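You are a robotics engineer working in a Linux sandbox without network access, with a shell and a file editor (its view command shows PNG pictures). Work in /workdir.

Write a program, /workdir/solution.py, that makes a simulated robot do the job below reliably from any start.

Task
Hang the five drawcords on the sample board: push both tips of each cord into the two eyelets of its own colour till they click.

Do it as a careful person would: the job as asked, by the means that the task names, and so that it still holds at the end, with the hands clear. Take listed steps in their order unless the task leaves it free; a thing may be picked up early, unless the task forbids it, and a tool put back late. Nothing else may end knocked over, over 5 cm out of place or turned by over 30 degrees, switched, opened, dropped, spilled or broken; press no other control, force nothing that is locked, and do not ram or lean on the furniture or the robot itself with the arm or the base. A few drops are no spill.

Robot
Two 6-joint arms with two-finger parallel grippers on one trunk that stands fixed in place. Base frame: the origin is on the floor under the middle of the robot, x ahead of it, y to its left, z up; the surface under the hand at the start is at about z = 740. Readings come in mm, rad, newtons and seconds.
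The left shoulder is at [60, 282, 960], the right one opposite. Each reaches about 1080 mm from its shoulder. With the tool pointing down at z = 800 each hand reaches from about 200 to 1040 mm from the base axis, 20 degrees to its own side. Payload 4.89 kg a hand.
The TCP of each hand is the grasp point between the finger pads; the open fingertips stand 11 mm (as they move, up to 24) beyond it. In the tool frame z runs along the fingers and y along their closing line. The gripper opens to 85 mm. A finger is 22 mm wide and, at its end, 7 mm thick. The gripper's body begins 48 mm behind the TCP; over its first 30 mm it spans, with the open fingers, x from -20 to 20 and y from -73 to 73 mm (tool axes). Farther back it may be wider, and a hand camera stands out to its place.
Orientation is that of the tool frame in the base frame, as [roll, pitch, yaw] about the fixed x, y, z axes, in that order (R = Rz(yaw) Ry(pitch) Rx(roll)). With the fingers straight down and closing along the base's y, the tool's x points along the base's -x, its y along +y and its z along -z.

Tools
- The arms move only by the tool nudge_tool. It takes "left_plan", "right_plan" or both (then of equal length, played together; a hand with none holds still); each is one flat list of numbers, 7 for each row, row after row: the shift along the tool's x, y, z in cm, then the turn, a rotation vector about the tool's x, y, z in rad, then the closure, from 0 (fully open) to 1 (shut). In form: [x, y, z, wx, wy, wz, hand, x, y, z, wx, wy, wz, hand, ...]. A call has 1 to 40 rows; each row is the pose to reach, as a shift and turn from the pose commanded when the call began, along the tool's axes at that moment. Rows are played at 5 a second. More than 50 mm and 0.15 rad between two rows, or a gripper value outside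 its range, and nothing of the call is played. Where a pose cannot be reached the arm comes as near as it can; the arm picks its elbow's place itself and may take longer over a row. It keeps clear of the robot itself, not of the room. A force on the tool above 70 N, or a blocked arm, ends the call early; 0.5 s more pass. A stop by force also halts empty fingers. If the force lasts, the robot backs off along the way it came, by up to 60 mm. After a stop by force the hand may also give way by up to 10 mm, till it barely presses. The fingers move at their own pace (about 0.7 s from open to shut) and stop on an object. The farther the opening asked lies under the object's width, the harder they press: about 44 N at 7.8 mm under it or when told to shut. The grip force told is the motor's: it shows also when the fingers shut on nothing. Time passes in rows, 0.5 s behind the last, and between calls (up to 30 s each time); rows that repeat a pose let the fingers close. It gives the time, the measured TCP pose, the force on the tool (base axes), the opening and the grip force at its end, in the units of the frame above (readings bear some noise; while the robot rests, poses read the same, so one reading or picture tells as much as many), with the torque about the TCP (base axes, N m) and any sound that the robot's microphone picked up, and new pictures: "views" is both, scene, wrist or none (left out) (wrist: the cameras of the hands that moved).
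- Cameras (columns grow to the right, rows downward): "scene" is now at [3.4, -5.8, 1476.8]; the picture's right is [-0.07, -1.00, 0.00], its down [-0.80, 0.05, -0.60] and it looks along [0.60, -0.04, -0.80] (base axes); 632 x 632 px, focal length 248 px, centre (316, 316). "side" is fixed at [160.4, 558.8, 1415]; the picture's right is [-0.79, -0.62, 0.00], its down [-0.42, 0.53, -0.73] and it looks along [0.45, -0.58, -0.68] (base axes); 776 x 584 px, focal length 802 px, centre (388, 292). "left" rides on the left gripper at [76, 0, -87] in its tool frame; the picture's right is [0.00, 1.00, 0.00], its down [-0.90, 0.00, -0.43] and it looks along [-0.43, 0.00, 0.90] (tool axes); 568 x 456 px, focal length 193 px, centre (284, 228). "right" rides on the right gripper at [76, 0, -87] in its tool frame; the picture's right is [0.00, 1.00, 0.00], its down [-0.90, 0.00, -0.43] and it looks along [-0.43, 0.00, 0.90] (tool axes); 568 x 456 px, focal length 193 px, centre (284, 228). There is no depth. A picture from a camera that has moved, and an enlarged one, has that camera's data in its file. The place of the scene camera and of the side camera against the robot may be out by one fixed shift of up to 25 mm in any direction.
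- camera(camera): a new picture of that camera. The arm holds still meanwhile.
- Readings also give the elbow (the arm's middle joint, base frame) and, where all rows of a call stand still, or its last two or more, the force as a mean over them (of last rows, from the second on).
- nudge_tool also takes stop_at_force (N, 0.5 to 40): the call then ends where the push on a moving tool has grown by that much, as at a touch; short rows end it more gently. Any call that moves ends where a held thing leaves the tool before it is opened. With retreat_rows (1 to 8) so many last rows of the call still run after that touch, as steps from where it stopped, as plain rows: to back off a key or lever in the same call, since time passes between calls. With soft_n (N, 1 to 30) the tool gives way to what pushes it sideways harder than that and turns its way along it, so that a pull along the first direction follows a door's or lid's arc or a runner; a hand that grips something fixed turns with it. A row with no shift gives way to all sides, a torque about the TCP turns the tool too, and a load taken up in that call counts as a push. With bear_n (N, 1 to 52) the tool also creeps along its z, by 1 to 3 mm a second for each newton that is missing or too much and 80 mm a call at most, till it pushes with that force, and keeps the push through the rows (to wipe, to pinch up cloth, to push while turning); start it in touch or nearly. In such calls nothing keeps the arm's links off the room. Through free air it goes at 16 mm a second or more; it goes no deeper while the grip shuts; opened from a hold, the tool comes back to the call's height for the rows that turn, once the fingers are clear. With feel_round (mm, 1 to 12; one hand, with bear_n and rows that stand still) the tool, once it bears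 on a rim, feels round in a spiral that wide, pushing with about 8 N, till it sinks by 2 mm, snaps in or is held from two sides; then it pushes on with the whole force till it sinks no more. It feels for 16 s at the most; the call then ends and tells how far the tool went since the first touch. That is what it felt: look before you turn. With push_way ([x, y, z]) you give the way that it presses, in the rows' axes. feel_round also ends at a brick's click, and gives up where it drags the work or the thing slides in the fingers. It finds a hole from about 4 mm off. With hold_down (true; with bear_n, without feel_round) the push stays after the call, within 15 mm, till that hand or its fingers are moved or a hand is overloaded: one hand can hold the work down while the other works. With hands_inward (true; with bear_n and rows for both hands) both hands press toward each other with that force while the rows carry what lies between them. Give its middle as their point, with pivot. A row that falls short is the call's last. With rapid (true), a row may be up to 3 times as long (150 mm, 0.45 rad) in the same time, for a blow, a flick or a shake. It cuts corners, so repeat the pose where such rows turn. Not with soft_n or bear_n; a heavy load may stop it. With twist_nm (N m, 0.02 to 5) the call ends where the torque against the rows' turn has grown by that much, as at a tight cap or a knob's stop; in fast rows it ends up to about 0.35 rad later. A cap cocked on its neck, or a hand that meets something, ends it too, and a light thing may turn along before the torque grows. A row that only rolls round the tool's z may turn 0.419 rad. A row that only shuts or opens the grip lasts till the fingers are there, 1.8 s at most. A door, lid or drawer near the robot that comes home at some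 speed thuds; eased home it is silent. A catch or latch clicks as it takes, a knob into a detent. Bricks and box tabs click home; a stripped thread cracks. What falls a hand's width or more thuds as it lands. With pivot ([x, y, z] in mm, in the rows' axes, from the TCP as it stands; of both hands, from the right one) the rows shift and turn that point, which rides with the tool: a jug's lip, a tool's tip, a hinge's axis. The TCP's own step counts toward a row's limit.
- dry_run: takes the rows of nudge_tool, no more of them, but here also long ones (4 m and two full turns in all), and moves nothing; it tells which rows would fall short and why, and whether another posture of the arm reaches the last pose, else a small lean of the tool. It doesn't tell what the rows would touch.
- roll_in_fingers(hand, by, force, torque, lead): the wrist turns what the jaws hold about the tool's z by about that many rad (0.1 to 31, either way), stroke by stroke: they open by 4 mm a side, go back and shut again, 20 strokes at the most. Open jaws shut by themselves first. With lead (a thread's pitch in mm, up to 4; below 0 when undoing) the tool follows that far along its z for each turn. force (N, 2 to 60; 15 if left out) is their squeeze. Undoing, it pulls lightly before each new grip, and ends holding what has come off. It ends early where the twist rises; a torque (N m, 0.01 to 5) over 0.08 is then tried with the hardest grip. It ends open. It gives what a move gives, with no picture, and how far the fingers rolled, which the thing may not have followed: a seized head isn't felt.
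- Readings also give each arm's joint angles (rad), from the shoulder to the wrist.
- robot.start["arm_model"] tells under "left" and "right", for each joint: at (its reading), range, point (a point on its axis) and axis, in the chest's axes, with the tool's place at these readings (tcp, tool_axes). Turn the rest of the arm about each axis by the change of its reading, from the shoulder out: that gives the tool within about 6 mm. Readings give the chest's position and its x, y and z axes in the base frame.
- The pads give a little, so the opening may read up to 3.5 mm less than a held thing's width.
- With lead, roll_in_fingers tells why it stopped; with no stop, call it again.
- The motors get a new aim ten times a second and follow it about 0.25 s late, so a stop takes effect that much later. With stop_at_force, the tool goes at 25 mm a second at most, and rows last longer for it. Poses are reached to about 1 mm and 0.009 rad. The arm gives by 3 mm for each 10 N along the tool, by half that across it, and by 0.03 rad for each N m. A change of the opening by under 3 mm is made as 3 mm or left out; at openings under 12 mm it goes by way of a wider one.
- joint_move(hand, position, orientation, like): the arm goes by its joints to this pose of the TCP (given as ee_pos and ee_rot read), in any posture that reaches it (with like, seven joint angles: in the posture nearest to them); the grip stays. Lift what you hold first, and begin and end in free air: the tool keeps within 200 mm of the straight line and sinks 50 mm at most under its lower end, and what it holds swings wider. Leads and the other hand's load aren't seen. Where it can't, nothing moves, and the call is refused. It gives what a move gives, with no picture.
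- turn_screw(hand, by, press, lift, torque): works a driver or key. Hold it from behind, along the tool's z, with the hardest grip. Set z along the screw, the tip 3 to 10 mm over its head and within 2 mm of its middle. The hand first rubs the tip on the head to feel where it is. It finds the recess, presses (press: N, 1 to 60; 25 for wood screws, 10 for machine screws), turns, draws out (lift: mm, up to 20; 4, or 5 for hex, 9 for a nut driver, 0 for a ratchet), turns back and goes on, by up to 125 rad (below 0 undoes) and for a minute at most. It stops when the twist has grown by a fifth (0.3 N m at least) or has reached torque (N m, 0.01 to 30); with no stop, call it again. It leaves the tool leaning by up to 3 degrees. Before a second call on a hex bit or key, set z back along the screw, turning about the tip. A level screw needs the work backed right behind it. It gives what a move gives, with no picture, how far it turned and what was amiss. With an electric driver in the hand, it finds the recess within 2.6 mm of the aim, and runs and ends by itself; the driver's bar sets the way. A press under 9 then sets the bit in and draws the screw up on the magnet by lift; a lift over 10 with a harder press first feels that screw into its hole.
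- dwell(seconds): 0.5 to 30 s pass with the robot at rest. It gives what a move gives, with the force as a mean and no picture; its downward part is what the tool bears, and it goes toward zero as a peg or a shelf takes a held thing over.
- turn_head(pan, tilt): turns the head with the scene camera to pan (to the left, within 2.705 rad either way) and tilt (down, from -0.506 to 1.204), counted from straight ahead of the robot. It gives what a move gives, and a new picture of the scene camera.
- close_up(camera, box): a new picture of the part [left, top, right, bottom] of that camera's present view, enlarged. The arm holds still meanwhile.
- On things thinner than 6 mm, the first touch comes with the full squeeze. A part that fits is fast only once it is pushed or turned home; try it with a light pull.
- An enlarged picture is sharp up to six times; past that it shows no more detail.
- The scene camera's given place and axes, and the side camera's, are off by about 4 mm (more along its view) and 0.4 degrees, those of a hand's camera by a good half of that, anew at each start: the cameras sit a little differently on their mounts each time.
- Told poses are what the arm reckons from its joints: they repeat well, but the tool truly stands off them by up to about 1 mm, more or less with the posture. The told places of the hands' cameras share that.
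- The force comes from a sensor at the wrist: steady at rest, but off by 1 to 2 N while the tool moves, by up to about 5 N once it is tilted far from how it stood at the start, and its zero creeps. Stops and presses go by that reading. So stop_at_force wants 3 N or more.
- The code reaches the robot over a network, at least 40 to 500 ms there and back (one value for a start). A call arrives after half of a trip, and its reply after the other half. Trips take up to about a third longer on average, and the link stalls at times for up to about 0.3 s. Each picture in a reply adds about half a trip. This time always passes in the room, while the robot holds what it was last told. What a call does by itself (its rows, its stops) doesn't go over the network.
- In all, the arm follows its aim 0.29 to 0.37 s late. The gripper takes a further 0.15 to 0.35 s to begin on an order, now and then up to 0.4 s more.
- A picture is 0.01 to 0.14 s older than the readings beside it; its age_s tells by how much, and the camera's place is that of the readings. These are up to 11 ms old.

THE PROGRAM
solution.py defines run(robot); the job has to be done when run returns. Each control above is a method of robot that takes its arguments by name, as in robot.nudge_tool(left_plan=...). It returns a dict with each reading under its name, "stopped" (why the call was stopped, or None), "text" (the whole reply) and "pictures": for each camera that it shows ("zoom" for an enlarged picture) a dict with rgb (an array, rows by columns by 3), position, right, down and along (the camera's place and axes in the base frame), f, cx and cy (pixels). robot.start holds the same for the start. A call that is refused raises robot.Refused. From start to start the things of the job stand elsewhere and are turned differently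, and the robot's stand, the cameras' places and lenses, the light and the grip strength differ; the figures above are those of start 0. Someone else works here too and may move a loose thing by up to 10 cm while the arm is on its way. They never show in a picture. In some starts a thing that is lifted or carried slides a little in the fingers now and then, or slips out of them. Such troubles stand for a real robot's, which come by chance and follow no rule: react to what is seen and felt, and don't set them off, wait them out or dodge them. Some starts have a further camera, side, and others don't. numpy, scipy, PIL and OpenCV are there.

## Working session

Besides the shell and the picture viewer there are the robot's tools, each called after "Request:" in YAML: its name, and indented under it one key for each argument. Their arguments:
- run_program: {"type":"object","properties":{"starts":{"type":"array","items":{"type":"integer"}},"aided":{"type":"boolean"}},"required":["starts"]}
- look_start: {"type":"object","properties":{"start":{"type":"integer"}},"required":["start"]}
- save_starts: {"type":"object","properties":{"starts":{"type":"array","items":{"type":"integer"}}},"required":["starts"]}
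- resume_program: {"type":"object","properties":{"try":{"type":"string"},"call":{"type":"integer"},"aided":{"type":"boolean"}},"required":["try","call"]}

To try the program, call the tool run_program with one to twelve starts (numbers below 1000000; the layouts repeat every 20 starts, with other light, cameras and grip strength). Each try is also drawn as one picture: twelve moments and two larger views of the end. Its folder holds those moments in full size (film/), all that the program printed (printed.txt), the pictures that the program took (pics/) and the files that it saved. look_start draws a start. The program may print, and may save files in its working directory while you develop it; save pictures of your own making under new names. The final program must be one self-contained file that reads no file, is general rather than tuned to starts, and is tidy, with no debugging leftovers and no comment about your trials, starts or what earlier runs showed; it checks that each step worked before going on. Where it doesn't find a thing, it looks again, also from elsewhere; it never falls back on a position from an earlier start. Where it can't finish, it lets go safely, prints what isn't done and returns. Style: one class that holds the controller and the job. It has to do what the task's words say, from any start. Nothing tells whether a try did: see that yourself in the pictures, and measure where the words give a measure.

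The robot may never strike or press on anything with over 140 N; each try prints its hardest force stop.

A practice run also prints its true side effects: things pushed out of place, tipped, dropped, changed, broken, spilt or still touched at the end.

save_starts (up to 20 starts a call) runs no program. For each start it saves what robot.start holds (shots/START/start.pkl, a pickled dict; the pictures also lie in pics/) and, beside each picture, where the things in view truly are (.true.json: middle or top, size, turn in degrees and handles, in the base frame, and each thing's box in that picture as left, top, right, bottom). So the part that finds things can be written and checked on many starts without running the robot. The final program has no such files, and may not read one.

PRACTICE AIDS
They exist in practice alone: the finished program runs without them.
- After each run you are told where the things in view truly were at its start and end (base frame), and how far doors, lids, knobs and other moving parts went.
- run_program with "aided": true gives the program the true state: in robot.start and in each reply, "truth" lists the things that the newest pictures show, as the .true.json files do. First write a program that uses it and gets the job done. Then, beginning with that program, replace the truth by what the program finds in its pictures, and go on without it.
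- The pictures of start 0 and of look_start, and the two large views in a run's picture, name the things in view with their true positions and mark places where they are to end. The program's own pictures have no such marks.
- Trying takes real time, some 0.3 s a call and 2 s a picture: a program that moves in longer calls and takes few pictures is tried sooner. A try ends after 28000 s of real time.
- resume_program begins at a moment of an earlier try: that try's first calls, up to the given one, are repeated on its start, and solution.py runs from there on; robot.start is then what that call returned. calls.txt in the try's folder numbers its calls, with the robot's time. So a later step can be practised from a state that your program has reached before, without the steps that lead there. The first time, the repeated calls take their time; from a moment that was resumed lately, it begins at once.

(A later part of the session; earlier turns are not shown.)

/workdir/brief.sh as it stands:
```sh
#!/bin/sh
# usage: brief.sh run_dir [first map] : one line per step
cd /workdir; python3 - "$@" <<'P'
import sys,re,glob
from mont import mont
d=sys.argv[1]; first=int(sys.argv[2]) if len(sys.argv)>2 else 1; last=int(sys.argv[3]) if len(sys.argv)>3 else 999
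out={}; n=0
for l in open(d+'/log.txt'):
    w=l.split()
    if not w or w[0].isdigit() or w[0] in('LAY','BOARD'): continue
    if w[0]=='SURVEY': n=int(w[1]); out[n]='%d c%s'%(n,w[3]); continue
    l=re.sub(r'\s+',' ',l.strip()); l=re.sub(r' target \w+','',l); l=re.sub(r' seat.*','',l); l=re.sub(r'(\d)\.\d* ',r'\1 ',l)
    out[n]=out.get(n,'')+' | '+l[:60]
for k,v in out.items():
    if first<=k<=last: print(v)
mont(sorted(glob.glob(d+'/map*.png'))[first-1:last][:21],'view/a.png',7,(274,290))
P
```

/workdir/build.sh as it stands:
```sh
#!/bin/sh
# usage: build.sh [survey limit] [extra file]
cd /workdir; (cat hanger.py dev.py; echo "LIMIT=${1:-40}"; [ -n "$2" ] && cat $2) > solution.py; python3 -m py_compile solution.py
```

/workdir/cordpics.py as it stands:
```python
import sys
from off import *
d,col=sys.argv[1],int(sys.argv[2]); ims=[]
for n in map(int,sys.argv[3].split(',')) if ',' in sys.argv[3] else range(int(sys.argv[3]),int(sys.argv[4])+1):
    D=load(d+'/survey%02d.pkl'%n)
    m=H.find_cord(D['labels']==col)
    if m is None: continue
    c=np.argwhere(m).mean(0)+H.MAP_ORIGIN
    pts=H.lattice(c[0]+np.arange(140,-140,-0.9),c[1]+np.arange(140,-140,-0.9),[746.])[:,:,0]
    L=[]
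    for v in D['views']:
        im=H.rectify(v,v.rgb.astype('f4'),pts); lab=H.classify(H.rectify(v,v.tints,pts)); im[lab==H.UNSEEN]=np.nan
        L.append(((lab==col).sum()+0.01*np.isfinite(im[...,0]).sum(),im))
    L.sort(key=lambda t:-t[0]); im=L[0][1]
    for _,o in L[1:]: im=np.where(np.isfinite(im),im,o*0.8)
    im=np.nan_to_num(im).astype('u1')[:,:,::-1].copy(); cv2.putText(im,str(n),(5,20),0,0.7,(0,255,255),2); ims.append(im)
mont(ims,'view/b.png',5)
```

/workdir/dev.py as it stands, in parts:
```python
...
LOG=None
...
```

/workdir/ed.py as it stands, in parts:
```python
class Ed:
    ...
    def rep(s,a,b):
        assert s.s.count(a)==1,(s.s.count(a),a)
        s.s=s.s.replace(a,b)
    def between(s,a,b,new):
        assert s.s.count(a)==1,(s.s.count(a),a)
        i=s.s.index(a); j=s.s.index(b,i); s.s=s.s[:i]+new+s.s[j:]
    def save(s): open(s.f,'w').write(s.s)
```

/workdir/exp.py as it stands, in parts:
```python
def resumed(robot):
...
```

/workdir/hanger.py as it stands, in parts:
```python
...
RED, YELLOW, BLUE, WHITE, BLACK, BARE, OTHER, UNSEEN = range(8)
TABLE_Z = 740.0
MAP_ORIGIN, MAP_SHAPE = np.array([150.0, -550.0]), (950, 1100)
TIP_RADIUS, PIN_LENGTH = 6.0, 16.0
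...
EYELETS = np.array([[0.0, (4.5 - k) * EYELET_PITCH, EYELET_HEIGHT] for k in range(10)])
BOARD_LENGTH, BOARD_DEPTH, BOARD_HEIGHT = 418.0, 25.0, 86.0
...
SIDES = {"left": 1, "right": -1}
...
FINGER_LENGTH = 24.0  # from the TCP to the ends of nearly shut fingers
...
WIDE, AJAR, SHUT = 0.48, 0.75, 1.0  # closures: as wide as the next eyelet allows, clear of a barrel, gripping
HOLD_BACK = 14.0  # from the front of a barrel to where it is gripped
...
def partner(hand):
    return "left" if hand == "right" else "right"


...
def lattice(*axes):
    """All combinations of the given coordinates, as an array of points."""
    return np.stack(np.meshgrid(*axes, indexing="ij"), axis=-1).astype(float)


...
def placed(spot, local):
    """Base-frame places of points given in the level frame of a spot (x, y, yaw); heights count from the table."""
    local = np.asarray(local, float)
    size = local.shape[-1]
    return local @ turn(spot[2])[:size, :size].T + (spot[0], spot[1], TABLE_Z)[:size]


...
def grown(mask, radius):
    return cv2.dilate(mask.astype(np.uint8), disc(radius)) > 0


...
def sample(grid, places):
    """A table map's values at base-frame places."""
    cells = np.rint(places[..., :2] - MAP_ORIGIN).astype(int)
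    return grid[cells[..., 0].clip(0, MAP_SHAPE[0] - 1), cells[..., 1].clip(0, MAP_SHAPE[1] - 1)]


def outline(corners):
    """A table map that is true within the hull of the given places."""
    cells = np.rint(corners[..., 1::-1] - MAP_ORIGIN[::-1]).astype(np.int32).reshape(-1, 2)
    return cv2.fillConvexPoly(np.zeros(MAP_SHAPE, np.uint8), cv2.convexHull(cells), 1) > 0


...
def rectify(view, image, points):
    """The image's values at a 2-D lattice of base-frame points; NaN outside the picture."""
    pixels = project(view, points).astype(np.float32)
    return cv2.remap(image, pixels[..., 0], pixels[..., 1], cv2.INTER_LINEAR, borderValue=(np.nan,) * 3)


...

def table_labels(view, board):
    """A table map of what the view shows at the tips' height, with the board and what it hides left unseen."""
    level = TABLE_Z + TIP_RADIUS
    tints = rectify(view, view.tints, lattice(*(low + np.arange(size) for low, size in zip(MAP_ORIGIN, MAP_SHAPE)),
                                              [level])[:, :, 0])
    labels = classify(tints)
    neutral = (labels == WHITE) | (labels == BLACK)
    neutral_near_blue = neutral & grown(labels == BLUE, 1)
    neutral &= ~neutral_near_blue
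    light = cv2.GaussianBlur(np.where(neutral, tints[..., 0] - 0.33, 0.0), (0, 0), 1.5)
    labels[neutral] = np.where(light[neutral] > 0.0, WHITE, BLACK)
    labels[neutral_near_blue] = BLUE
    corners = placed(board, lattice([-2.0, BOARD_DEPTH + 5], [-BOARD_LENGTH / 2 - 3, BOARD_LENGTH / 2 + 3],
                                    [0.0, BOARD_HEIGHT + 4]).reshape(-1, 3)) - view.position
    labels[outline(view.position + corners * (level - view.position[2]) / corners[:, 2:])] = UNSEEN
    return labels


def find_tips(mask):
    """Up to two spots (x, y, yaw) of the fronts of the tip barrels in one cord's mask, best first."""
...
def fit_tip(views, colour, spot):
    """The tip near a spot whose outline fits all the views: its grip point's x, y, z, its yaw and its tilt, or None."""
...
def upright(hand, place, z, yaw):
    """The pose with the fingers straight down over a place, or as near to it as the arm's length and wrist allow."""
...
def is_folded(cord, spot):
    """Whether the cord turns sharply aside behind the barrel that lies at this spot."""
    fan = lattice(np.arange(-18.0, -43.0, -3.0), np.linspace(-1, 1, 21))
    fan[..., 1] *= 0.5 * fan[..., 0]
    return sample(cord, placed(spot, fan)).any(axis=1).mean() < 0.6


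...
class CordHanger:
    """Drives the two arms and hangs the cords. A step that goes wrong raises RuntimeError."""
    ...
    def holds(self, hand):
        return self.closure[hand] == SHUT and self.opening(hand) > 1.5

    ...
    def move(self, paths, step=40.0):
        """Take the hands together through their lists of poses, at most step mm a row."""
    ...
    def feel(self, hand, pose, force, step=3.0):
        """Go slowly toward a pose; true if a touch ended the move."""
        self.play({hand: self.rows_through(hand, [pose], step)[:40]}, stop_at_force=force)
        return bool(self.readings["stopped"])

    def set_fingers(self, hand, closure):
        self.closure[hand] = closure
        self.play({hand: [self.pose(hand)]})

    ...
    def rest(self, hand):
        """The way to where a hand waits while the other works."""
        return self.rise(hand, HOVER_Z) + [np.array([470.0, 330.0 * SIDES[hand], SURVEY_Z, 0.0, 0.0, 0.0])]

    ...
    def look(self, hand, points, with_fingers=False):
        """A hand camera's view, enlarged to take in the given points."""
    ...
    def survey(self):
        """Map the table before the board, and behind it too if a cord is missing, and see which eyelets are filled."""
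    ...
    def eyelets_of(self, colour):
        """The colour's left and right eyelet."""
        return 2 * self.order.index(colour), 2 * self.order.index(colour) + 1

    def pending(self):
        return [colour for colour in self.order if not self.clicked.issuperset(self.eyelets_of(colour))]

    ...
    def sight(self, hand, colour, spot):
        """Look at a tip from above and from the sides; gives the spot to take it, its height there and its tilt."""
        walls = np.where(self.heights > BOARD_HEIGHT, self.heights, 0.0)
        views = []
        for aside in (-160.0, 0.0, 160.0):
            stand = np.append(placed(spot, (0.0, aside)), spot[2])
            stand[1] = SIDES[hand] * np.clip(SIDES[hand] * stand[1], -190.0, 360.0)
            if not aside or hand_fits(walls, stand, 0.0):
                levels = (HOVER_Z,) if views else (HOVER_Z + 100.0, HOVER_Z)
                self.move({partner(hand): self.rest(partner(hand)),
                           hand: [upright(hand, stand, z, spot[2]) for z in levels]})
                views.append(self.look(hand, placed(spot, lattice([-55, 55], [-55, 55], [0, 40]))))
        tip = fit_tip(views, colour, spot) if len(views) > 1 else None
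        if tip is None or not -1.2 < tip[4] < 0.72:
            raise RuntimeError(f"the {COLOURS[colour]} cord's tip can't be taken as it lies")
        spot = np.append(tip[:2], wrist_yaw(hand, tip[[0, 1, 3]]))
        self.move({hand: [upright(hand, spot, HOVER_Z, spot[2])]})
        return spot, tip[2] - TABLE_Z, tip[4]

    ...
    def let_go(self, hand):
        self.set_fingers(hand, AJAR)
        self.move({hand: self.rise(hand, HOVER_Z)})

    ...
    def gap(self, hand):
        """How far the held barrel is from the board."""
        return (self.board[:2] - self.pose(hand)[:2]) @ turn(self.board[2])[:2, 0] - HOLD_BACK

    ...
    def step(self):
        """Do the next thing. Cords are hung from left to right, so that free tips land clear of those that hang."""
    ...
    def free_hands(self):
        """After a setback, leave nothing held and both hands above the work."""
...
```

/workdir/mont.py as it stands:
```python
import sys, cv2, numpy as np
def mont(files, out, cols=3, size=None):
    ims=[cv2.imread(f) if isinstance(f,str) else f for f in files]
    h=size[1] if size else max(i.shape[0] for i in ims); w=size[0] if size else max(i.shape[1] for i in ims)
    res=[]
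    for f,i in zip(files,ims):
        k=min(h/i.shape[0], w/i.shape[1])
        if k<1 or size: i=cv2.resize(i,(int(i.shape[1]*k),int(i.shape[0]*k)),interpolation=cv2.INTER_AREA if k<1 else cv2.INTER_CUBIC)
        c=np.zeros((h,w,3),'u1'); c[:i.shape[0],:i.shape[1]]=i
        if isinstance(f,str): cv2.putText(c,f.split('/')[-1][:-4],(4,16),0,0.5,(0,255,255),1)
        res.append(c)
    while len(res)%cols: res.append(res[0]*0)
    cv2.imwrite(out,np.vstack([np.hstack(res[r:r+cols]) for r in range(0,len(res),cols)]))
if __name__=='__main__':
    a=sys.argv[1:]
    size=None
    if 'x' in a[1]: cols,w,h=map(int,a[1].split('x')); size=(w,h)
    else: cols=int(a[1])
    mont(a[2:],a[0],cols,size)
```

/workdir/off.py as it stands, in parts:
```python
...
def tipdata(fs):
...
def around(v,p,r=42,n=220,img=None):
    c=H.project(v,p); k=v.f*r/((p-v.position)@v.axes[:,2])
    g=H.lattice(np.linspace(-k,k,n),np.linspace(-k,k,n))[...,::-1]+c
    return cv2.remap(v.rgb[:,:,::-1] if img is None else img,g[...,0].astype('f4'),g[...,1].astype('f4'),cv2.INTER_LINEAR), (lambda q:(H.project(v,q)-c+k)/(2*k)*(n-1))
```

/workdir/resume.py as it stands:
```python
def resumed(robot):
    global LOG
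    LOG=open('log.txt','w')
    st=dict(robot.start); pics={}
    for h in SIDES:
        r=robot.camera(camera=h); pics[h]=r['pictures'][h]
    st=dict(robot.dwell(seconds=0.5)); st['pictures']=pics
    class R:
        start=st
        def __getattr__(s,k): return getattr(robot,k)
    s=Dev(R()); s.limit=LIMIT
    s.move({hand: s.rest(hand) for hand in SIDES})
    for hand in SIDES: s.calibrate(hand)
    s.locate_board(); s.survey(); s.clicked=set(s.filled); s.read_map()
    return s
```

```bash
cd /workdir; grep -n -A32 "def draw_straight" runs/017_start11/solution.py | head -60; grep -n "DRAW_PATH\|LOOSE" runs/017_start11/solution.py | head; for s in 11 31 35; do echo == $s; ./brief.sh runs/017_start$s 9 18| cut -c1-200; done; python3 cordpics.py runs/017_start31 2 9 13; cp view/b.png view/c1.png;  python3 cordpics.py runs/017_start35 3 10 15; cp view/b.png view/c2.png; python3 cordpics.py runs/017_start11 2 9 13; python3 -c "
import cv2,numpy as np
ims=[cv2.imread('view/'+f) for f in ('b.png','c1.png','c2.png')]
cv2.imwrite('view/b.png',np.vstack([i[:312] for i in ims]))"
```

```text
764:    def draw_straight(self, hand, eyelet):
765-        """Let a cord that hangs by one tip run through the fingers up to its other tip, which takes out its curls."""
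766-        self.set_fingers(hand, AJAR)
767-        self.move({hand: [self.at_eyelet(hand, eyelet, gap, -10.0) for gap in (2.0, 28.0)]}, step=6.0)
768-        self.set_fingers(hand, LOOSE)
769-        places = placed(self.board, EYELETS[eyelet, :2] + DRAW_PATH)
770-        yaw = np.arctan2(*(places[0] - places[1])[::-1])
771-        for place in places:
772-            if self.feel(hand, upright(hand, place, self.grip_z, yaw), 5.0, step=7.0):
773-                break
774-
775-    def hang_first(self, hand, colour, spot):
776-        """Plug one tip, with the rest of the cord laid out before the board."""
777-        side = 1 if colour in self.curled or self.bends_right(colour, spot) else -1
778-        eyelet = self.eyelets_of(colour)[0 if side > 0 else 1]
779-        self.last_laid = None
780-        self.pick(hand, colour, spot, True)
781-        self.lay(hand, self.at_eyelet(hand, eyelet, PIN_LENGTH + 12.0), self.board[2] + np.pi + 0.2 * side, 200.0)
782-        self.plug(hand, eyelet)
783-        if colour in self.curled:
784-            self.curled.remove(colour)
785-            self.draw_straight(hand, eyelet)
786-        self.let_go(hand)
787-
788-    def hang_second(self, hand, colour, spot, eyelet):
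789-        """Bring the free tip of a half-hung cord round to the other eyelet and plug it."""
790-        self.pick(hand, colour, spot, True)
791-        self.refuge = spot
792-        start, end = self.pose(hand), self.at_eyelet(hand, eyelet, PIN_LENGTH + 20.0, above=25.0)
793-        lifted = start + 0.1 * (end - start) + (0.0, 0.0, 50.0, 0.0, 0.0, 0.0)
794-        self.move({hand: [lifted, end, self.at_eyelet(hand, eyelet, PIN_LENGTH + 12.0)]}, step=25.0)
795-        self.check_hold(hand)
796-        self.plug(hand, eyelet)
--
951:    def draw_straight(s,hand,eyelet):
952-        log('  DRAW',hand,eyelet); super().draw_straight(hand,eyelet)
953-    def finish_cord(s,colour):
954-        k=min(s.filled&set(s.eyelets_of(colour)))
955-        for t in find_tips(s.cords[colour]) if colour in s.cords else []:
956-            log('  FREE',COLOURS[colour],k,(t[:2]-placed(s.board,EYELETS[k])[:2]).round(),round(np.degrees(t[2])))
957-        return super().finish_cord(colour)
958-    def unplug(s,hand,eyelet):
959-        log('  UNPLUG',hand,eyelet); super().unplug(hand,eyelet)
960-    def free_hands(s):
961-        log('  SETBACK',sys.exc_info()[1]); super().free_hands()
962-    def locate_board(s):
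963-        ok=super().locate_board(); log('BOARD',s.board,s.order,s.mount); return ok
964-def run(robot):
965-    global LOG
966-    LOG=open('log.txt','w'); d=Dev(robot); d.limit=LIMIT
967-    try: d.run()
968-    except SystemError: print('limit')
969-    except Exception: traceback.print_exc(file=LOG); LOG.flush(); raise
970-    print('surveys',d.ns,'clock',d.readings['clock'])
971-LIMIT=30
29:DRAW_PATH = np.array([[-100.0, -15.0], [-310.0, -150.0]])  # the way along which a curled cord is drawn straight
38:AJAR, LOOSE, SHUT = 0.75, 0.925, 1.0  # closures: clear of a barrel, loose round the cord, gripping
573:        ends = DRAW_PATH if colour in self.curled else FREE_TIP[None]
768:        self.set_fingers(hand, LOOSE)
769:        places = placed(self.board, EYELETS[eyelet, :2] + DRAW_PATH)
== 11
9 c179 | PICK right blue [832 -32 0.83] tip | PLUG right 4 True t 3.7 | DRAW right 4
10 c201 | PICK right blue [682 -72 2.79] pinch
11 c218 | PICK right blue [364 -92 -1.22] tip | PLUG right 4 True t 3.7 | DRAW right 4
12 c241 | PICK right blue [668 -84 2.97] pinch
13 c258 | PICK right blue [380 -78 -1.16] tip | PLUG right 4 True t 3.7 | DRAW right 4
14 c280 | FREE blue 4 [-104 57.] 51 | UNPLUG right 4
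15 c294 | PICK right blue [551 16 -0.01] tip | PLUG right 4 True t 3.7
16 c312 | FREE blue 4 [-164 15.] 114 | UNPLUG right 4
17 c326 | PICK right blue [553 14 0 ] tip | PLUG right 4 True t 3.8
18 c344 | FREE blue 4 [-165 14.] 113 | UNPLUG right 4
== 31
9 c166 | PICK right white [592 3 0.52] pinch
10 c186 | PICK left yellow [404 243 0.82] tip | PLUG left 2 True t 4.4
11 c207 | FREE yellow 2 [-175 -135.] -91 | PICK left yellow [566 -27 -1.59] tip | PLUG left 3 True t 4.5
12 c227 | PICK right black [ 458 -147 1.22] pinch
13 c247 | PICK right blue [834 -31 0.84] tip | PLUG right 4 True t 4.6 | DRAW right 4
14 c270 | PICK right blue [678 -65 2.97] pinch | SETBACK the fingers did not come down on the table
15 c285 | PICK right blue [677 -62 2.97] pinch
16 c302 | PICK right blue [510 -81 -1.26] tip | PLUG right 4 True t 4.6 | DRAW right 4
17 c325 | PICK right blue [677 -64 -0.17] pinch
18 c342 | PICK right blue [518 -91 -1.35] tip | PLUG right 4 True t 4.6 | DRAW right 4
== 35
9 c180 | PICK right black [ 491 -182 0.87] pinch
10 c200 | PICK right white [ 908 -125 -0.17] pinch
11 c217 | PICK right white [294 26 0.89] tip | PLUG right 7 True t 26.8
12 c249 | UNPLUG right 7
13 c263 | PICK right black [ 233 -128 1.57] pinch
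14 c280 | PICK left white [480 6 1.22] pinch
15 c297 | PICK right white [ 310 -192 0.91] tip | PLUG right 6 True t 27.2 | DRAW right 6
16 c331 | FREE white 6 [-191 132.] 103 | PICK right white [503 47 1 ] tip | PLUG right 7 False t 62.3 | SETBACK the tip did not click into its eyelet
17 c378 | FREE white 6 [-171 130.] 109 | PICK right white [524 45 1 ] tip | PLUG right 7 False t 65.5 | SETBACK the tip did not click into its eyelet
18 c427 | FREE white 6 [-162 127.] 109 | PICK right white [533 43 1.91] tip | PLUG right 7 False t 31.3 | SETBACK a hand fell short of where it was sent
```

View /workdir/view/b.png

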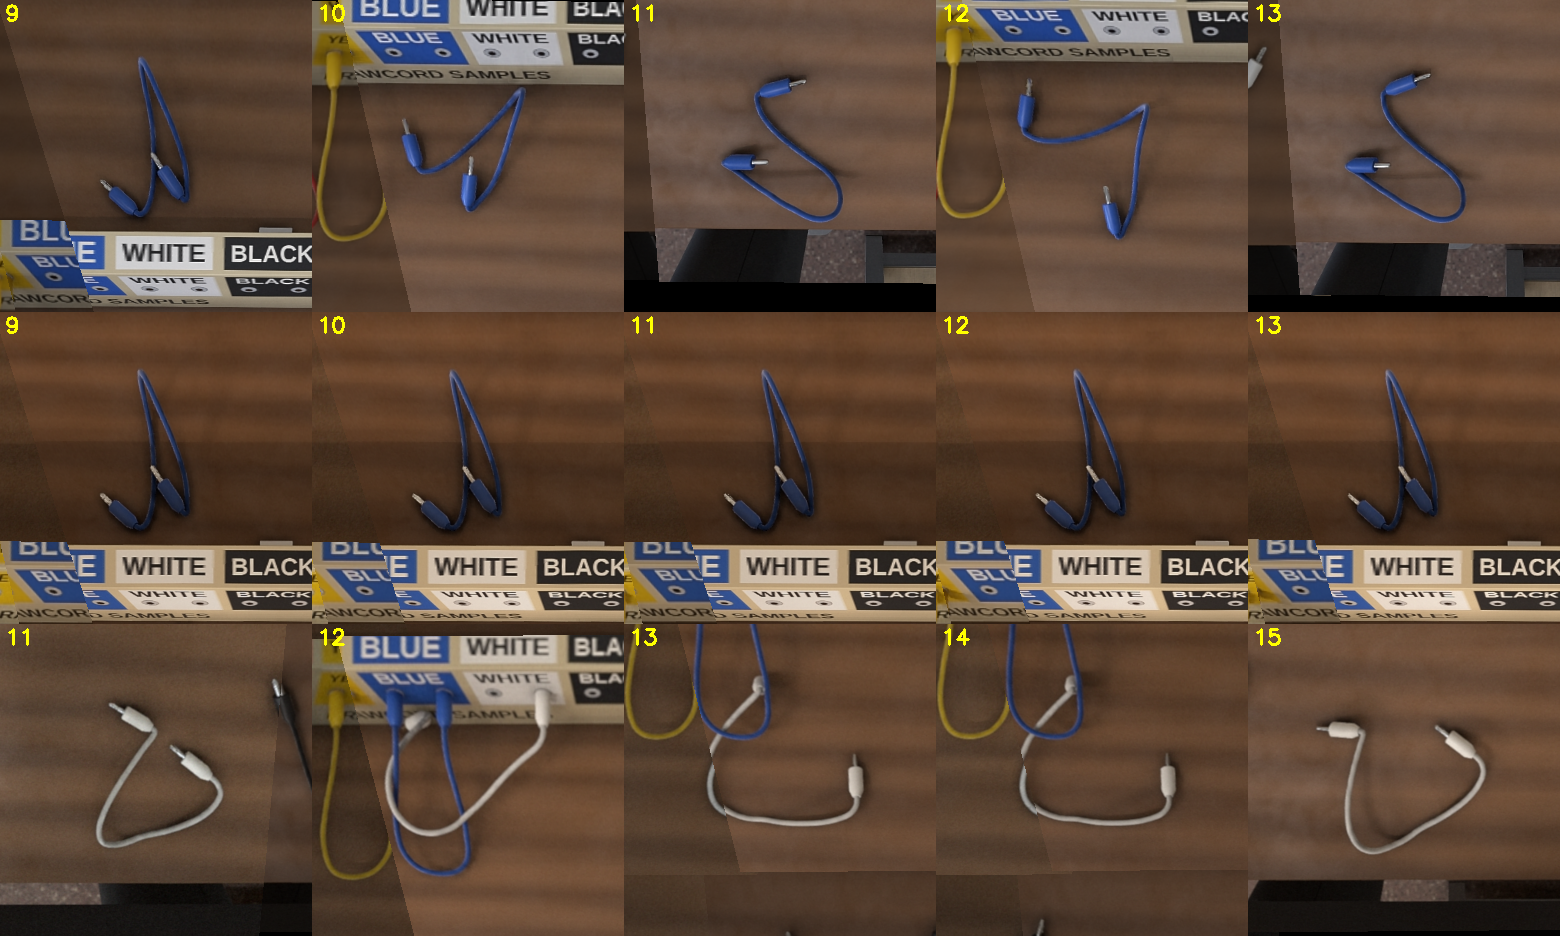

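```bash
cd /workdir; cat ed.py; cp hanger.py hanger_v2.py; cat > exp2.py <<'E'
class Exp(Dev):
    def witness(s,hand,pt,tag):
        o=partner(hand); s.n+=1; s.calls+=1
        v=CordHanger.look(s,o,pt+lattice([-150,150],[-150,150],[0,60])); cv2.imwrite('r%02d_%s.png'%(s.n,tag),v.rgb[:,:,::-1])
    def comb(s,hand,eyelet,angle=0.45):
        root=placed(s.board,EYELETS[eyelet,:2]-(28.0,0)); yaw=s.board[2]+angle
        def at(d,h=0.0): return upright(hand,root-placed((0,0,yaw),(d,0.0)),TABLE_Z+FINGER_LENGTH+1.5+h,yaw)
        o=partner(hand); mid=np.append(at(170)[:2],TABLE_Z)
        s.move({o:[np.array([mid[0],mid[1]+SIDES[o]*330,930.0,-SIDES[o]*np.pi/2,-0.45,0.0])]})
        s.witness(hand,mid,'unfolded')
        s.set_fingers(hand,0.82)
        s.move({hand:[at(75.0)]},step=5.0); s.witness(hand,mid,'down')
        s.feel(hand,at(190.0),4.0,step=5.0); s.witness(hand,mid,'at190')
        s.set_fingers(hand,SHUT)
        if s.holds(hand):
            s.move({hand:[at(185.0,25.0)]},step=8.0)
            s.feel(hand,at(235.0,25.0),3.0,step=1.3); s.witness(hand,mid,'taut')
        s.set_fingers(hand,0.82)
        s.move({hand:[at(200.0)]},step=5.0)
        for d in (240,270,300,330,360):
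            stop=s.feel(hand,at(d),4.0,step=5.0); s.witness(hand,mid,'at%d'%d)
            if stop: break
        s.let_go(hand); s.witness(hand,mid,'left')
        s.move({o:s.rest(o)})
    def unfold(s,hand,eyelet):
        super().unfold(hand,eyelet)
        if len(s.clicked&set(s.eyelets_of(s.target)))==1: s.comb(hand,eyelet)
    def room(s,colour):
        r=super().room(colour)
        if colour in s.cords and any(is_folded(s.cords[colour],np.append(placed(t,(-16.0,0)),t[2])) for t in find_tips(s.cords[colour])):
            e=EYELETS[s.eyelets_of(colour)[0],:2]
            r=r|grown(outline(placed(s.board,e+np.array([[-100,-30],[-101,-31],[-365,-165]]))),40)
        return r
Dev=Exp
def run(robot):
    s=resumed(robot)
    try:
        while s.pending():
            try: s.step()
            except (RuntimeError,robot.Refused) as e: print(e); s.free_hands()
            s.survey()
    except SystemError: print('limit')
    except Exception: traceback.print_exc(file=LOG); LOG.flush(); raise
E
cat resume.py exp2.py > exp.py; ./build.sh 5 exp.py
```

```text
class Ed:
    def __init__(s,f='hanger.py'): s.f=f; s.s=open(f).read()
    def rep(s,a,b):
        assert s.s.count(a)==1,(s.s.count(a),a)
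        s.s=s.s.replace(a,b)
    def between(s,a,b,new):
        assert s.s.count(a)==1,(s.s.count(a),a)
        i=s.s.index(a); j=s.s.index(b,i); s.s=s.s[:i]+new+s.s[j:]
    def save(s): open(s.f,'w').write(s.s)
```

Request:
resume_program:
  try: "runs/023_start31"
  call: 180
  aided: true

```text
start 31: the program ran to its end; ended at 608 s after 137 calls; force stops 0; side effects: none; picture: runs/025_start31/film.png
truly, at the start (base frame, mm): red drawcord middle [622.0, 106.0, 743.0]; red cord tip middle [712.0, 94.0, 746.0], turned -121.0 degrees; red cord tip middle [691.0, 58.0, 746.0], turned -121.0 degrees; yellow drawcord middle [563.0, 161.0, 743.0]; yellow cord tip middle [650.0, 180.0, 746.0], turned -91.0 degrees; yellow cord tip middle [649.0, 138.0, 746.0], turned -91.0 degrees; blue drawcord middle [884.0, -64.0, 755.0]; blue cord tip middle [838.0, -25.0, 746.0], turned -42.0 degrees; blue cord tip middle [854.0, -70.0, 752.0], turned -69.0 degrees; white drawcord middle [630.0, -37.0, 743.0]; white cord tip middle [713.0, -69.0, 746.0], turned -125.0 degrees; white cord tip middle [689.0, -104.0, 746.0], turned -125.0 degrees; black drawcord middle [510.0, -155.0, 743.0]; black cord tip middle [599.0, -148.0, 746.0], turned -98.0 degrees; black cord tip middle [593.0, -189.0, 746.0], turned -98.0 degrees; spring rack middle [550.0, 347.0, 750.0], turned -90.0 degrees
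truly, at the end (base frame, mm): red drawcord middle [651.0, 139.0, 779.0]; red cord tip middle [734.0, 172.0, 792.0], turned -90.0 degrees; red cord tip middle [734.0, 132.0, 792.0], turned -90.0 degrees; yellow drawcord middle [649.0, 74.0, 780.0]; yellow cord tip middle [734.0, 92.0, 792.0], turned -90.0 degrees; yellow cord tip middle [734.0, 53.0, 792.0], turned -91.0 degrees; blue drawcord middle [642.0, -4.0, 759.0]; blue cord tip middle [734.0, 12.0, 792.0], turned -90.0 degrees; blue cord tip middle [645.0, 37.0, 755.0], turned 173.0 degrees; white drawcord middle [368.0, -233.0, 743.0]; white cord tip middle [467.0, -212.0, 746.0], turned -98.0 degrees; white cord tip middle [421.0, -320.0, 746.0], turned -128.0 degrees; black drawcord middle [341.0, 55.0, 743.0]; black cord tip middle [427.0, 121.0, 746.0], turned -73.0 degrees; black cord tip middle [412.0, -30.0, 746.0], turned -121.0 degrees; spring rack middle [550.0, 347.0, 750.0], turned -90.0 degrees
the hand has no room at the blue cord's tip
a hand fell short of where it was sent
the fingers did not come down on the table
limit
```

```bash
cd /workdir; ./brief.sh runs/025_start31; ls runs/025_start31/r*.png; awk '/UNFOLD/,/^SURVEY/' runs/025_start31/log.txt | cut -c1-220 | head -40; python3 mont.py view/c.png 4x400x330 runs/025_start31/r*.png
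```

```text
1 c17 | PICK right blue [834 -31 0.82] tip | SIGHT yaw 49 h 2 tilt 8 | SETBACK the hand has no room at the blue cord's tip
2 c35 | PICK right blue [834 -31 0.83] tip | SIGHT yaw 58 h 3 tilt -32 | SETBACK a hand fell short of where it was sent
3 c55 | PICK right blue [892 -79 -2.74] pinch | SETBACK the fingers did not come down on the table
4 c71 | PICK right blue [895 -79 -2.74] pinch
5 c89 | PICK right blue [ 525 -134 -1.72] tip | SIGHT yaw -99 h 4 tilt 0 | PLUG right 4 True t 4.3 | UNFOLD right 4 | held
runs/025_start31/r01_unfolded.png
runs/025_start31/r02_down.png
runs/025_start31/r03_at190.png
runs/025_start31/r04_at240.png
runs/025_start31/r05_at270.png
runs/025_start31/r06_at300.png
runs/025_start31/r07_at330.png
runs/025_start31/r08_at360.png
runs/025_start31/r09_left.png
  UNFOLD right 4
    105 545.6 r 1 [727.3   11.1  812.1   -0.     0.02   0.  ] err [ 0.5 -1.3  1.5] F [-0.4, 0.7, -1.0] w 44.4   
    106 552.3 r 28 [643.3   12.9  772.4   -0.01  -0.    -0.  ] err [-0.11  0.49 -0.21] F [1.1, -0.3, -0.3] w 44.4   
    107 554.2 r 1 [643.2   12.7  772.6   -0.01  -0.    -0.  ] err [-0.1 -0.2  0.2] F [0.6, -0.4, -0.1] w 3.0   
    108 556.0 r 4 [643.7   12.9  800.1   -0.01  -0.     0.  ] err [ 0.29  0.49 -0.51] F [-0.9, -0.1, -1.7] w 3.0   
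    109 560.7 r 39 [632.6  12.3 800.6  -0.   -0.   -0. ] err [16.19 -0.34 -0.01] F [2.2, -0.6, -0.2] w 3.0 {'stop_at_force': 3.0}  19 (right hand): the force on the tool changed by as mu 
  held
    110 564.6 l 14 [560.5  268.6  929.9   -1.57  -0.45   0.  ] err [-0.2  -0.57 -0.1 ] F [-1.3, 0.4, 0.5] w 20.7   
    112 566.9 r 1 [632.6  12.3 800.6  -0.   -0.   -0. ] err [0.  0.  0.1] F [0.5, -0.1, 0.0] w 14.8   
    113 570.0 r 10 [646.2  -19.   767.9    0.44  -0.    -0.  ] err [-0.4   1.25  2.4 ] F [-0.7, 2.8, 4.4] w 15.2   
    115 572.1 r 24 [644.   -21.3  768.2    0.45  -0.01   0.  ] err [101.38  48.07   2.7 ] F [-0.8, -1.3, 3.3] w 14.8 {'stop_at_force': 4.0}  3 (right hand): the force on the tool changed by as muc 
    117 574.7 r 1 [644.6  -20.   767.5    0.44  -0.    -0.  ] err [ 0.6  1.3 -0.7] F [0.6, 1.7, 4.4] w 0.0   
    118 576.8 r 1 [644.9  -20.   767.8    0.44  -0.    -0.  ] err [0.3 0.  0.3] F [0.6, -1.6, 2.3] w 15.2   
    119 582.8 r 25 [532.8  -74.7  763.8    0.44   0.    -0.01] err [-0.78 -1.06 -1.7 ] F [0.1, -0.3, -0.6] w 15.2   
    120 585.5 r 8 [497.9  -90.3  765.6    0.44   0.01   0.01] err [0.49 0.43 0.1 ] F [0.1, -0.2, -0.9] w 15.2 {'stop_at_force': 4.0}  
    122 588.6 r 7 [ 469.9  -103.8   765.5     0.44   -0.      0.  ] err [-0.38 -0.26  0.  ] F [-0.1, -0.1, -0.8] w 15.2 {'stop_at_force': 4.0}  
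    124 591.6 r 6 [ 443.1  -116.1   765.7     0.44    0.     -0.01] err [-0.06  0.26  0.2 ] F [0.3, 0.0, -0.7] w 15.2 {'stop_at_force': 4.0}  
    126 594.7 r 7 [ 416.2  -129.2   765.8     0.44    0.     -0.01] err [ 0.17 -0.02  0.3 ] F [0.5, 0.0, -0.4] w 15.2 {'stop_at_force': 4.0}  
    128 597.9 r 7 [ 388.3  -141.9   765.1     0.44   -0.      0.  ] err [-0.61  0.09 -0.4 ] F [0.2, 0.7, -0.3] w 15.2 {'stop_at_force': 4.0}  
    130 600.2 r 1 [ 388.5  -141.7   765.1     0.44   -0.      0.  ] err [0.2 0.2 0. ] F [0.4, 0.3, -0.4] w 21.1   
    131 602.1 r 4 [ 388.9  -141.7   880.6     0.44   -0.      0.  ] err [0.4 0.  0.6] F [-0.7, -0.2, -0.6] w 21.1   
    133 606.7 l 14 [ 469.9  330.3 1119.9    0.    -0.    -0. ] err [-0.1  0.3 -0.1] F [0.7, 0.8, 0.1] w 20.7   
    134 608.0 r 1 [ 389.   -141.7   880.3     0.44   -0.      0.  ] err [ 0.1  0.  -0.1] F [-0.9, 0.0, -0.7] w 21.1   
```

View /workdir/view/c.png

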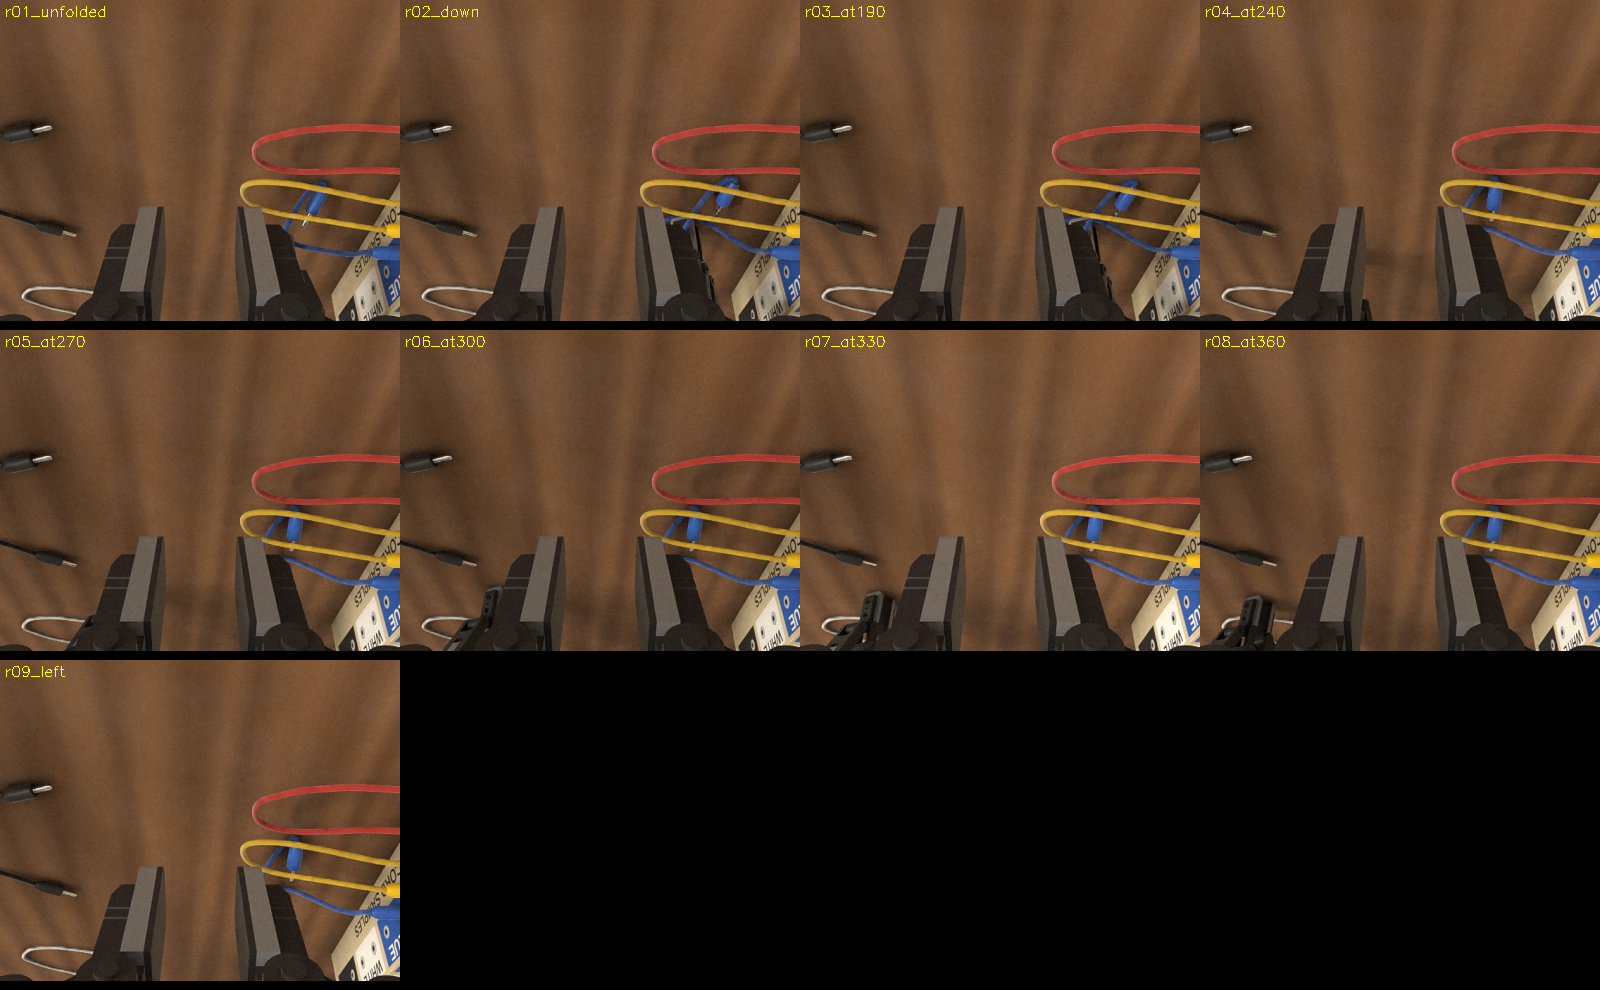

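```bash
cd /workdir; awk '/^SURVEY 2 /,/^SURVEY 3 /' runs/025_start31/log.txt | cut -c1-220 | head -16; cat > tv2.py <<'E'
import sys
from off import *
ims=[]
for f in sys.argv[1:]:
  for T in tipdata([f]):
    tip=H.fit_tip(T['views'],T['colour'],T['spot'])
    print(f,len(T['views']),None if tip is None else (tip[:3]-(0,0,740),np.degrees(tip[3:])))
    for v in T['views']:
        im,pr=around(v,H.placed(T['spot'],(0,0,6.0)),n=300)
        if tip is not None:
            d=np.array([np.cos(tip[3])*np.cos(tip[4]),np.sin(tip[3])*np.cos(tip[4]),np.sin(tip[4])])
            a,b=pr(tip[:3]-14*d),pr(tip[:3]+30*d); cv2.line(im,tuple(a.astype(int)),tuple(b.astype(int)),(0,255,0),1)
        ims.append(im)
    while len(ims)%3: ims.append(ims[0]*0)
mont(ims,'view/b.png',6 if len(ims)>3 else 3)
E
python3 tv2.py runs/025_start31/tip0{1,2,5}.pkl runs/023_start31/tip09.pkl
```

```text
SURVEY 2 call 35 t 396.3 cpu 1.2 filled [0, 1, 2, 3] clicked 4 edge -483.0 {'blue': 2438, 'white': 2298, 'black': 1996}
  PICK right blue [834.59 -31.89   0.83] tip target blue
    36 401.8 l 11 [ 470.1  330.2 1120.1   -0.    -0.     0. ] err [0.1 0.2 0.1] F [0.2, 0.1, -0.4] w 20.7   
    36 401.8 r 11 [ 916.7  -151.    880.1     0.83   -0.     -0.  ] err [1.28 0.52 0.1 ] F [-0.4, 0.1, -0.4] w 21.5   
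    38 404.3 l 4 [ 470.    330.3  1120.1     0.01   -0.      0.  ] err [0.  0.3 0.1] F [0.0, 0.0, 0.1] w 20.7   
    38 404.3 r 4 [834.1  -31.9  880.3    0.83  -0.    -0.  ] err [-0.49 -0.01  0.3 ] F [0.1, -0.4, -0.5] w 21.5   
    40 406.8 l 4 [ 470.3  330.1 1120.    -0.    -0.     0. ] err [0.3 0.1 0. ] F [0.0, 1.1, -0.1] w 20.7   
    40 406.8 r 4 [717.1   76.3  880.7    0.83   0.    -0.  ] err [0.63 0.27 0.7 ] F [0.7, -0.3, -0.5] w 21.5   
    42 409.9 r 4 [829.4  -34.7  879.4    1.02   0.     0.01] err [-0.13  0.03 -0.6 ] F [-0.3, 0.4, -1.2] w 21.5   
  SIGHT yaw 58 h 3.2 tilt -32
    43 411.6 r 7 [837.   -20.7  858.7    1.02   0.18  -0.  ] err [-3.67 -4.19 74.61] F [0.2, -0.2, -0.5] w 21.5   
  SETBACK a hand fell short of where it was sent
    44 412.9 l 1 [ 470.2  329.8 1120.    -0.    -0.     0. ] err [ 0.   0.  -0.1] F [0.5, 0.9, 0.2] w 20.7   
    45 414.1 r 1 [836.9  -20.8  858.6    1.02   0.19  -0.  ] err [0. 0. 0.] F [0.5, 0.0, -1.1] w 21.5   
    46 415.6 r 2 [837.1  -20.5  879.8    1.02   0.    -0.  ] err [ 0.2  0.3 -0.2] F [0.8, -0.2, -1.1] w 21.5   
    47 418.7 l 10 [ 603.5   162.8  1119.5    -0.01    0.25   -0.  ] err [-0.21  0.05 -0.5 ] F [-0.3, 0.3, -0.1] w 20.7   
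runs/025_start31/tip01.pkl 3 (array([829.64, -35.56,   2.58]), array([49.42,  8.78]))
runs/025_start31/tip02.pkl 3 (array([829.53, -34.73,   3.2 ]), array([ 58.57, -32.16]))
runs/025_start31/tip05.pkl 3 (array([ 523.56, -134.53,    4.89]), array([260.48,   0.81]))
runs/023_start31/tip09.pkl 2 (array([833.67, -31.08,   4.81]), array([48.43,  0.12]))
```

View /workdir/view/b.png

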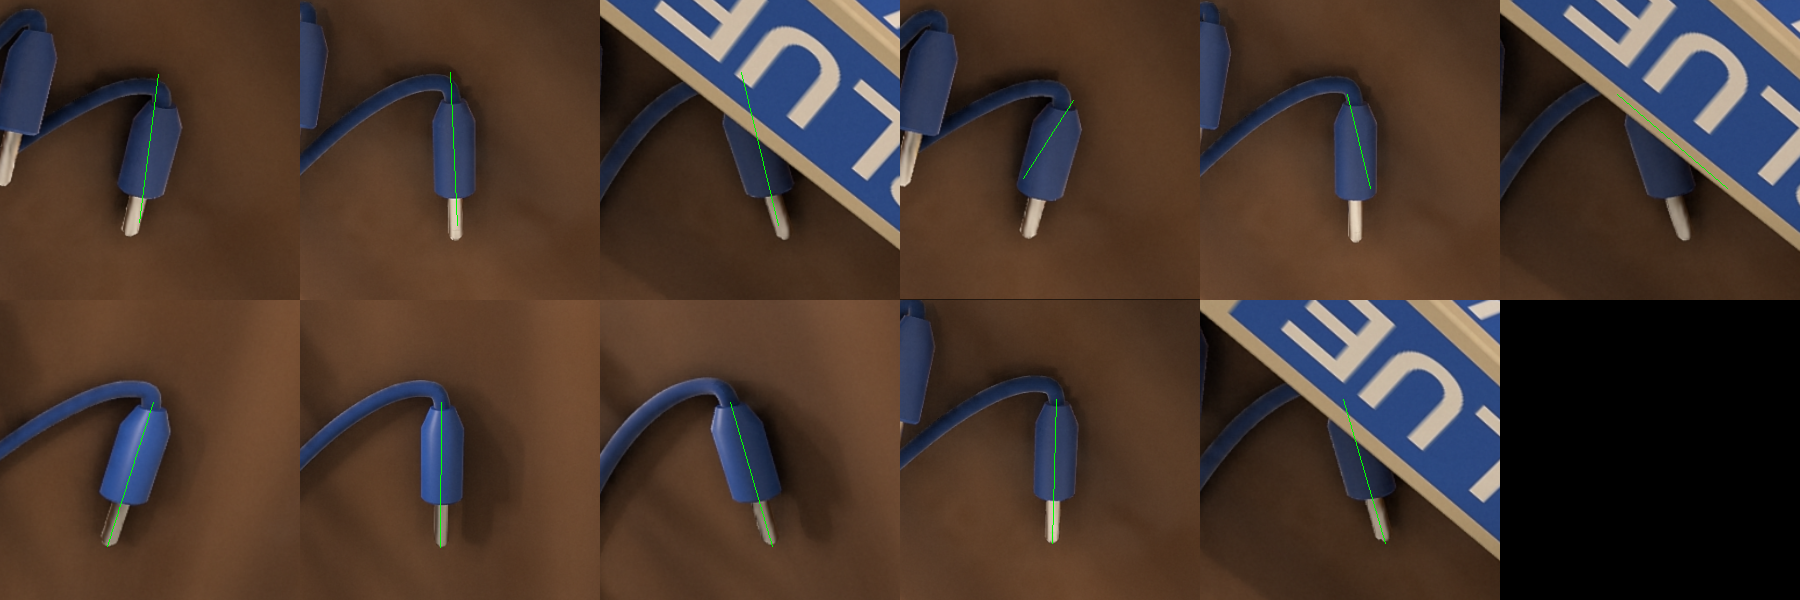

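```bash
cd /workdir; python3 - <<'E'
from ed import Ed
e=Ed()
e.rep('''def table_labels(view, board):
''','''def behind_board(view, board):
    """A table map of what the board covers or hides in this view, at the tips' height."""
    rays = placed(board, lattice([-2.0, BOARD_DEPTH + 5], [-BOARD_LENGTH / 2 - 3, BOARD_LENGTH / 2 + 3],
                                 [0.0, BOARD_HEIGHT + 4]).reshape(-1, 3)) - view.position
    return outline(view.position + rays * (TABLE_Z + TIP_RADIUS - view.position[2]) / rays[:, 2:])


def table_labels(view, board):
''')
e.between('''    corners = placed(board, lattice([-2.0, BOARD_DEPTH + 5]''','''    return labels
''','''    labels[behind_board(view, board)] = UNSEEN
''')
e.rep('''    level = TABLE_Z + TIP_RADIUS
    tints = rectify(view, view.tints, lattice(*(low + np.arange(size) for low, size in zip(MAP_ORIGIN, MAP_SHAPE)),
                                              [level])[:, :, 0])
''','''    cells = lattice(*(low + np.arange(size) for low, size in zip(MAP_ORIGIN, MAP_SHAPE)), [TABLE_Z + TIP_RADIUS])
    tints = rectify(view, view.tints, cells[:, :, 0])
''')
e.rep('''        tip = fit_tip(views, colour, spot) if len(views) > 1 else None
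''','''        views = [view for view in views if not sample(grown(behind_board(view, self.board), 20), spot)]
        tip = fit_tip(views, colour, spot) if len(views) > 1 else None
''')
e.save()
e=Ed('exp2.py')
e.rep("930.0,-SIDES[o]*np.pi/2,-0.45,0.0","930.0,-SIDES[o]*np.pi/2,-0.9,0.0")
e.rep('''        s.set_fingers(hand,0.82)
        s.move({hand:[at(75.0)]},step=5.0); s.witness(hand,mid,'down')
''','''        d=s.gap(hand)-28.0+HOLD_BACK
        s.move({hand:[at(d-12.0)]},step=5.0); s.witness(hand,mid,'down')
        s.set_fingers(hand,0.82)
''')
e.rep('''            s.move({hand:[at(185.0,25.0)]},step=8.0)
            s.feel(hand,at(235.0,25.0),3.0,step=1.3); s.witness(hand,mid,'taut')
        s.set_fingers(hand,0.82)
        s.move({hand:[at(200.0)]},step=5.0)
''','''            s.feel(hand,at(220.0,3.0),3.0,step=0.8); s.witness(hand,mid,'taut')
            s.move({hand:[at(190.0)]},step=5.0)
        s.set_fingers(hand,0.82)
''')
e.rep("[-150,150],[-150,150],[0,60]","[-190,150],[-100,100],[0,60]")
e.save()
E
cat resume.py exp2.py > exp.py; ./build.sh 3 exp.py
```

```text
(no output)
```

Request:
resume_program:
  try: "runs/023_start31"
  call: 180
  aided: true

```text
start 31: the program ran to its end; ended at 432 s after 57 calls; force stops 0; side effects: none; picture: runs/026_start31/film.png
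truly, at the start (base frame, mm): red drawcord middle [622.0, 106.0, 743.0]; red cord tip middle [712.0, 94.0, 746.0], turned -121.0 degrees; red cord tip middle [691.0, 58.0, 746.0], turned -121.0 degrees; yellow drawcord middle [563.0, 161.0, 743.0]; yellow cord tip middle [650.0, 180.0, 746.0], turned -91.0 degrees; yellow cord tip middle [649.0, 138.0, 746.0], turned -91.0 degrees; blue drawcord middle [884.0, -64.0, 755.0]; blue cord tip middle [838.0, -25.0, 746.0], turned -42.0 degrees; blue cord tip middle [854.0, -70.0, 752.0], turned -69.0 degrees; white drawcord middle [630.0, -37.0, 743.0]; white cord tip middle [713.0, -69.0, 746.0], turned -125.0 degrees; white cord tip middle [689.0, -104.0, 746.0], turned -125.0 degrees; black drawcord middle [510.0, -155.0, 743.0]; black cord tip middle [599.0, -148.0, 746.0], turned -98.0 degrees; black cord tip middle [593.0, -189.0, 746.0], turned -98.0 degrees; spring rack middle [550.0, 347.0, 750.0], turned -90.0 degrees
truly, at the end (base frame, mm): red drawcord middle [651.0, 139.0, 779.0]; red cord tip middle [734.0, 172.0, 792.0], turned -90.0 degrees; red cord tip middle [734.0, 132.0, 792.0], turned -90.0 degrees; yellow drawcord middle [649.0, 73.0, 780.0]; yellow cord tip middle [734.0, 92.0, 792.0], turned -90.0 degrees; yellow cord tip middle [734.0, 52.0, 792.0], turned -90.0 degrees; blue drawcord middle [884.0, -64.0, 755.0]; blue cord tip middle [838.0, -26.0, 746.0], turned -42.0 degrees; blue cord tip middle [854.0, -70.0, 752.0], turned -69.0 degrees; white drawcord middle [368.0, -233.0, 743.0]; white cord tip middle [467.0, -212.0, 746.0], turned -98.0 degrees; white cord tip middle [421.0, -320.0, 746.0], turned -128.0 degrees; black drawcord middle [341.0, 55.0, 743.0]; black cord tip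 middle [427.0, 121.0, 746.0], turned -73.0 degrees; black cord tip middle [412.0, -30.0, 746.0], turned -121.0 degrees; spring rack middle [550.0, 347.0, 750.0], turned -90.0 degrees
the blue cord's tip can't be taken as it lies
the blue cord's tip can't be taken as it lies
the fingers did not come down on the table
limit
```

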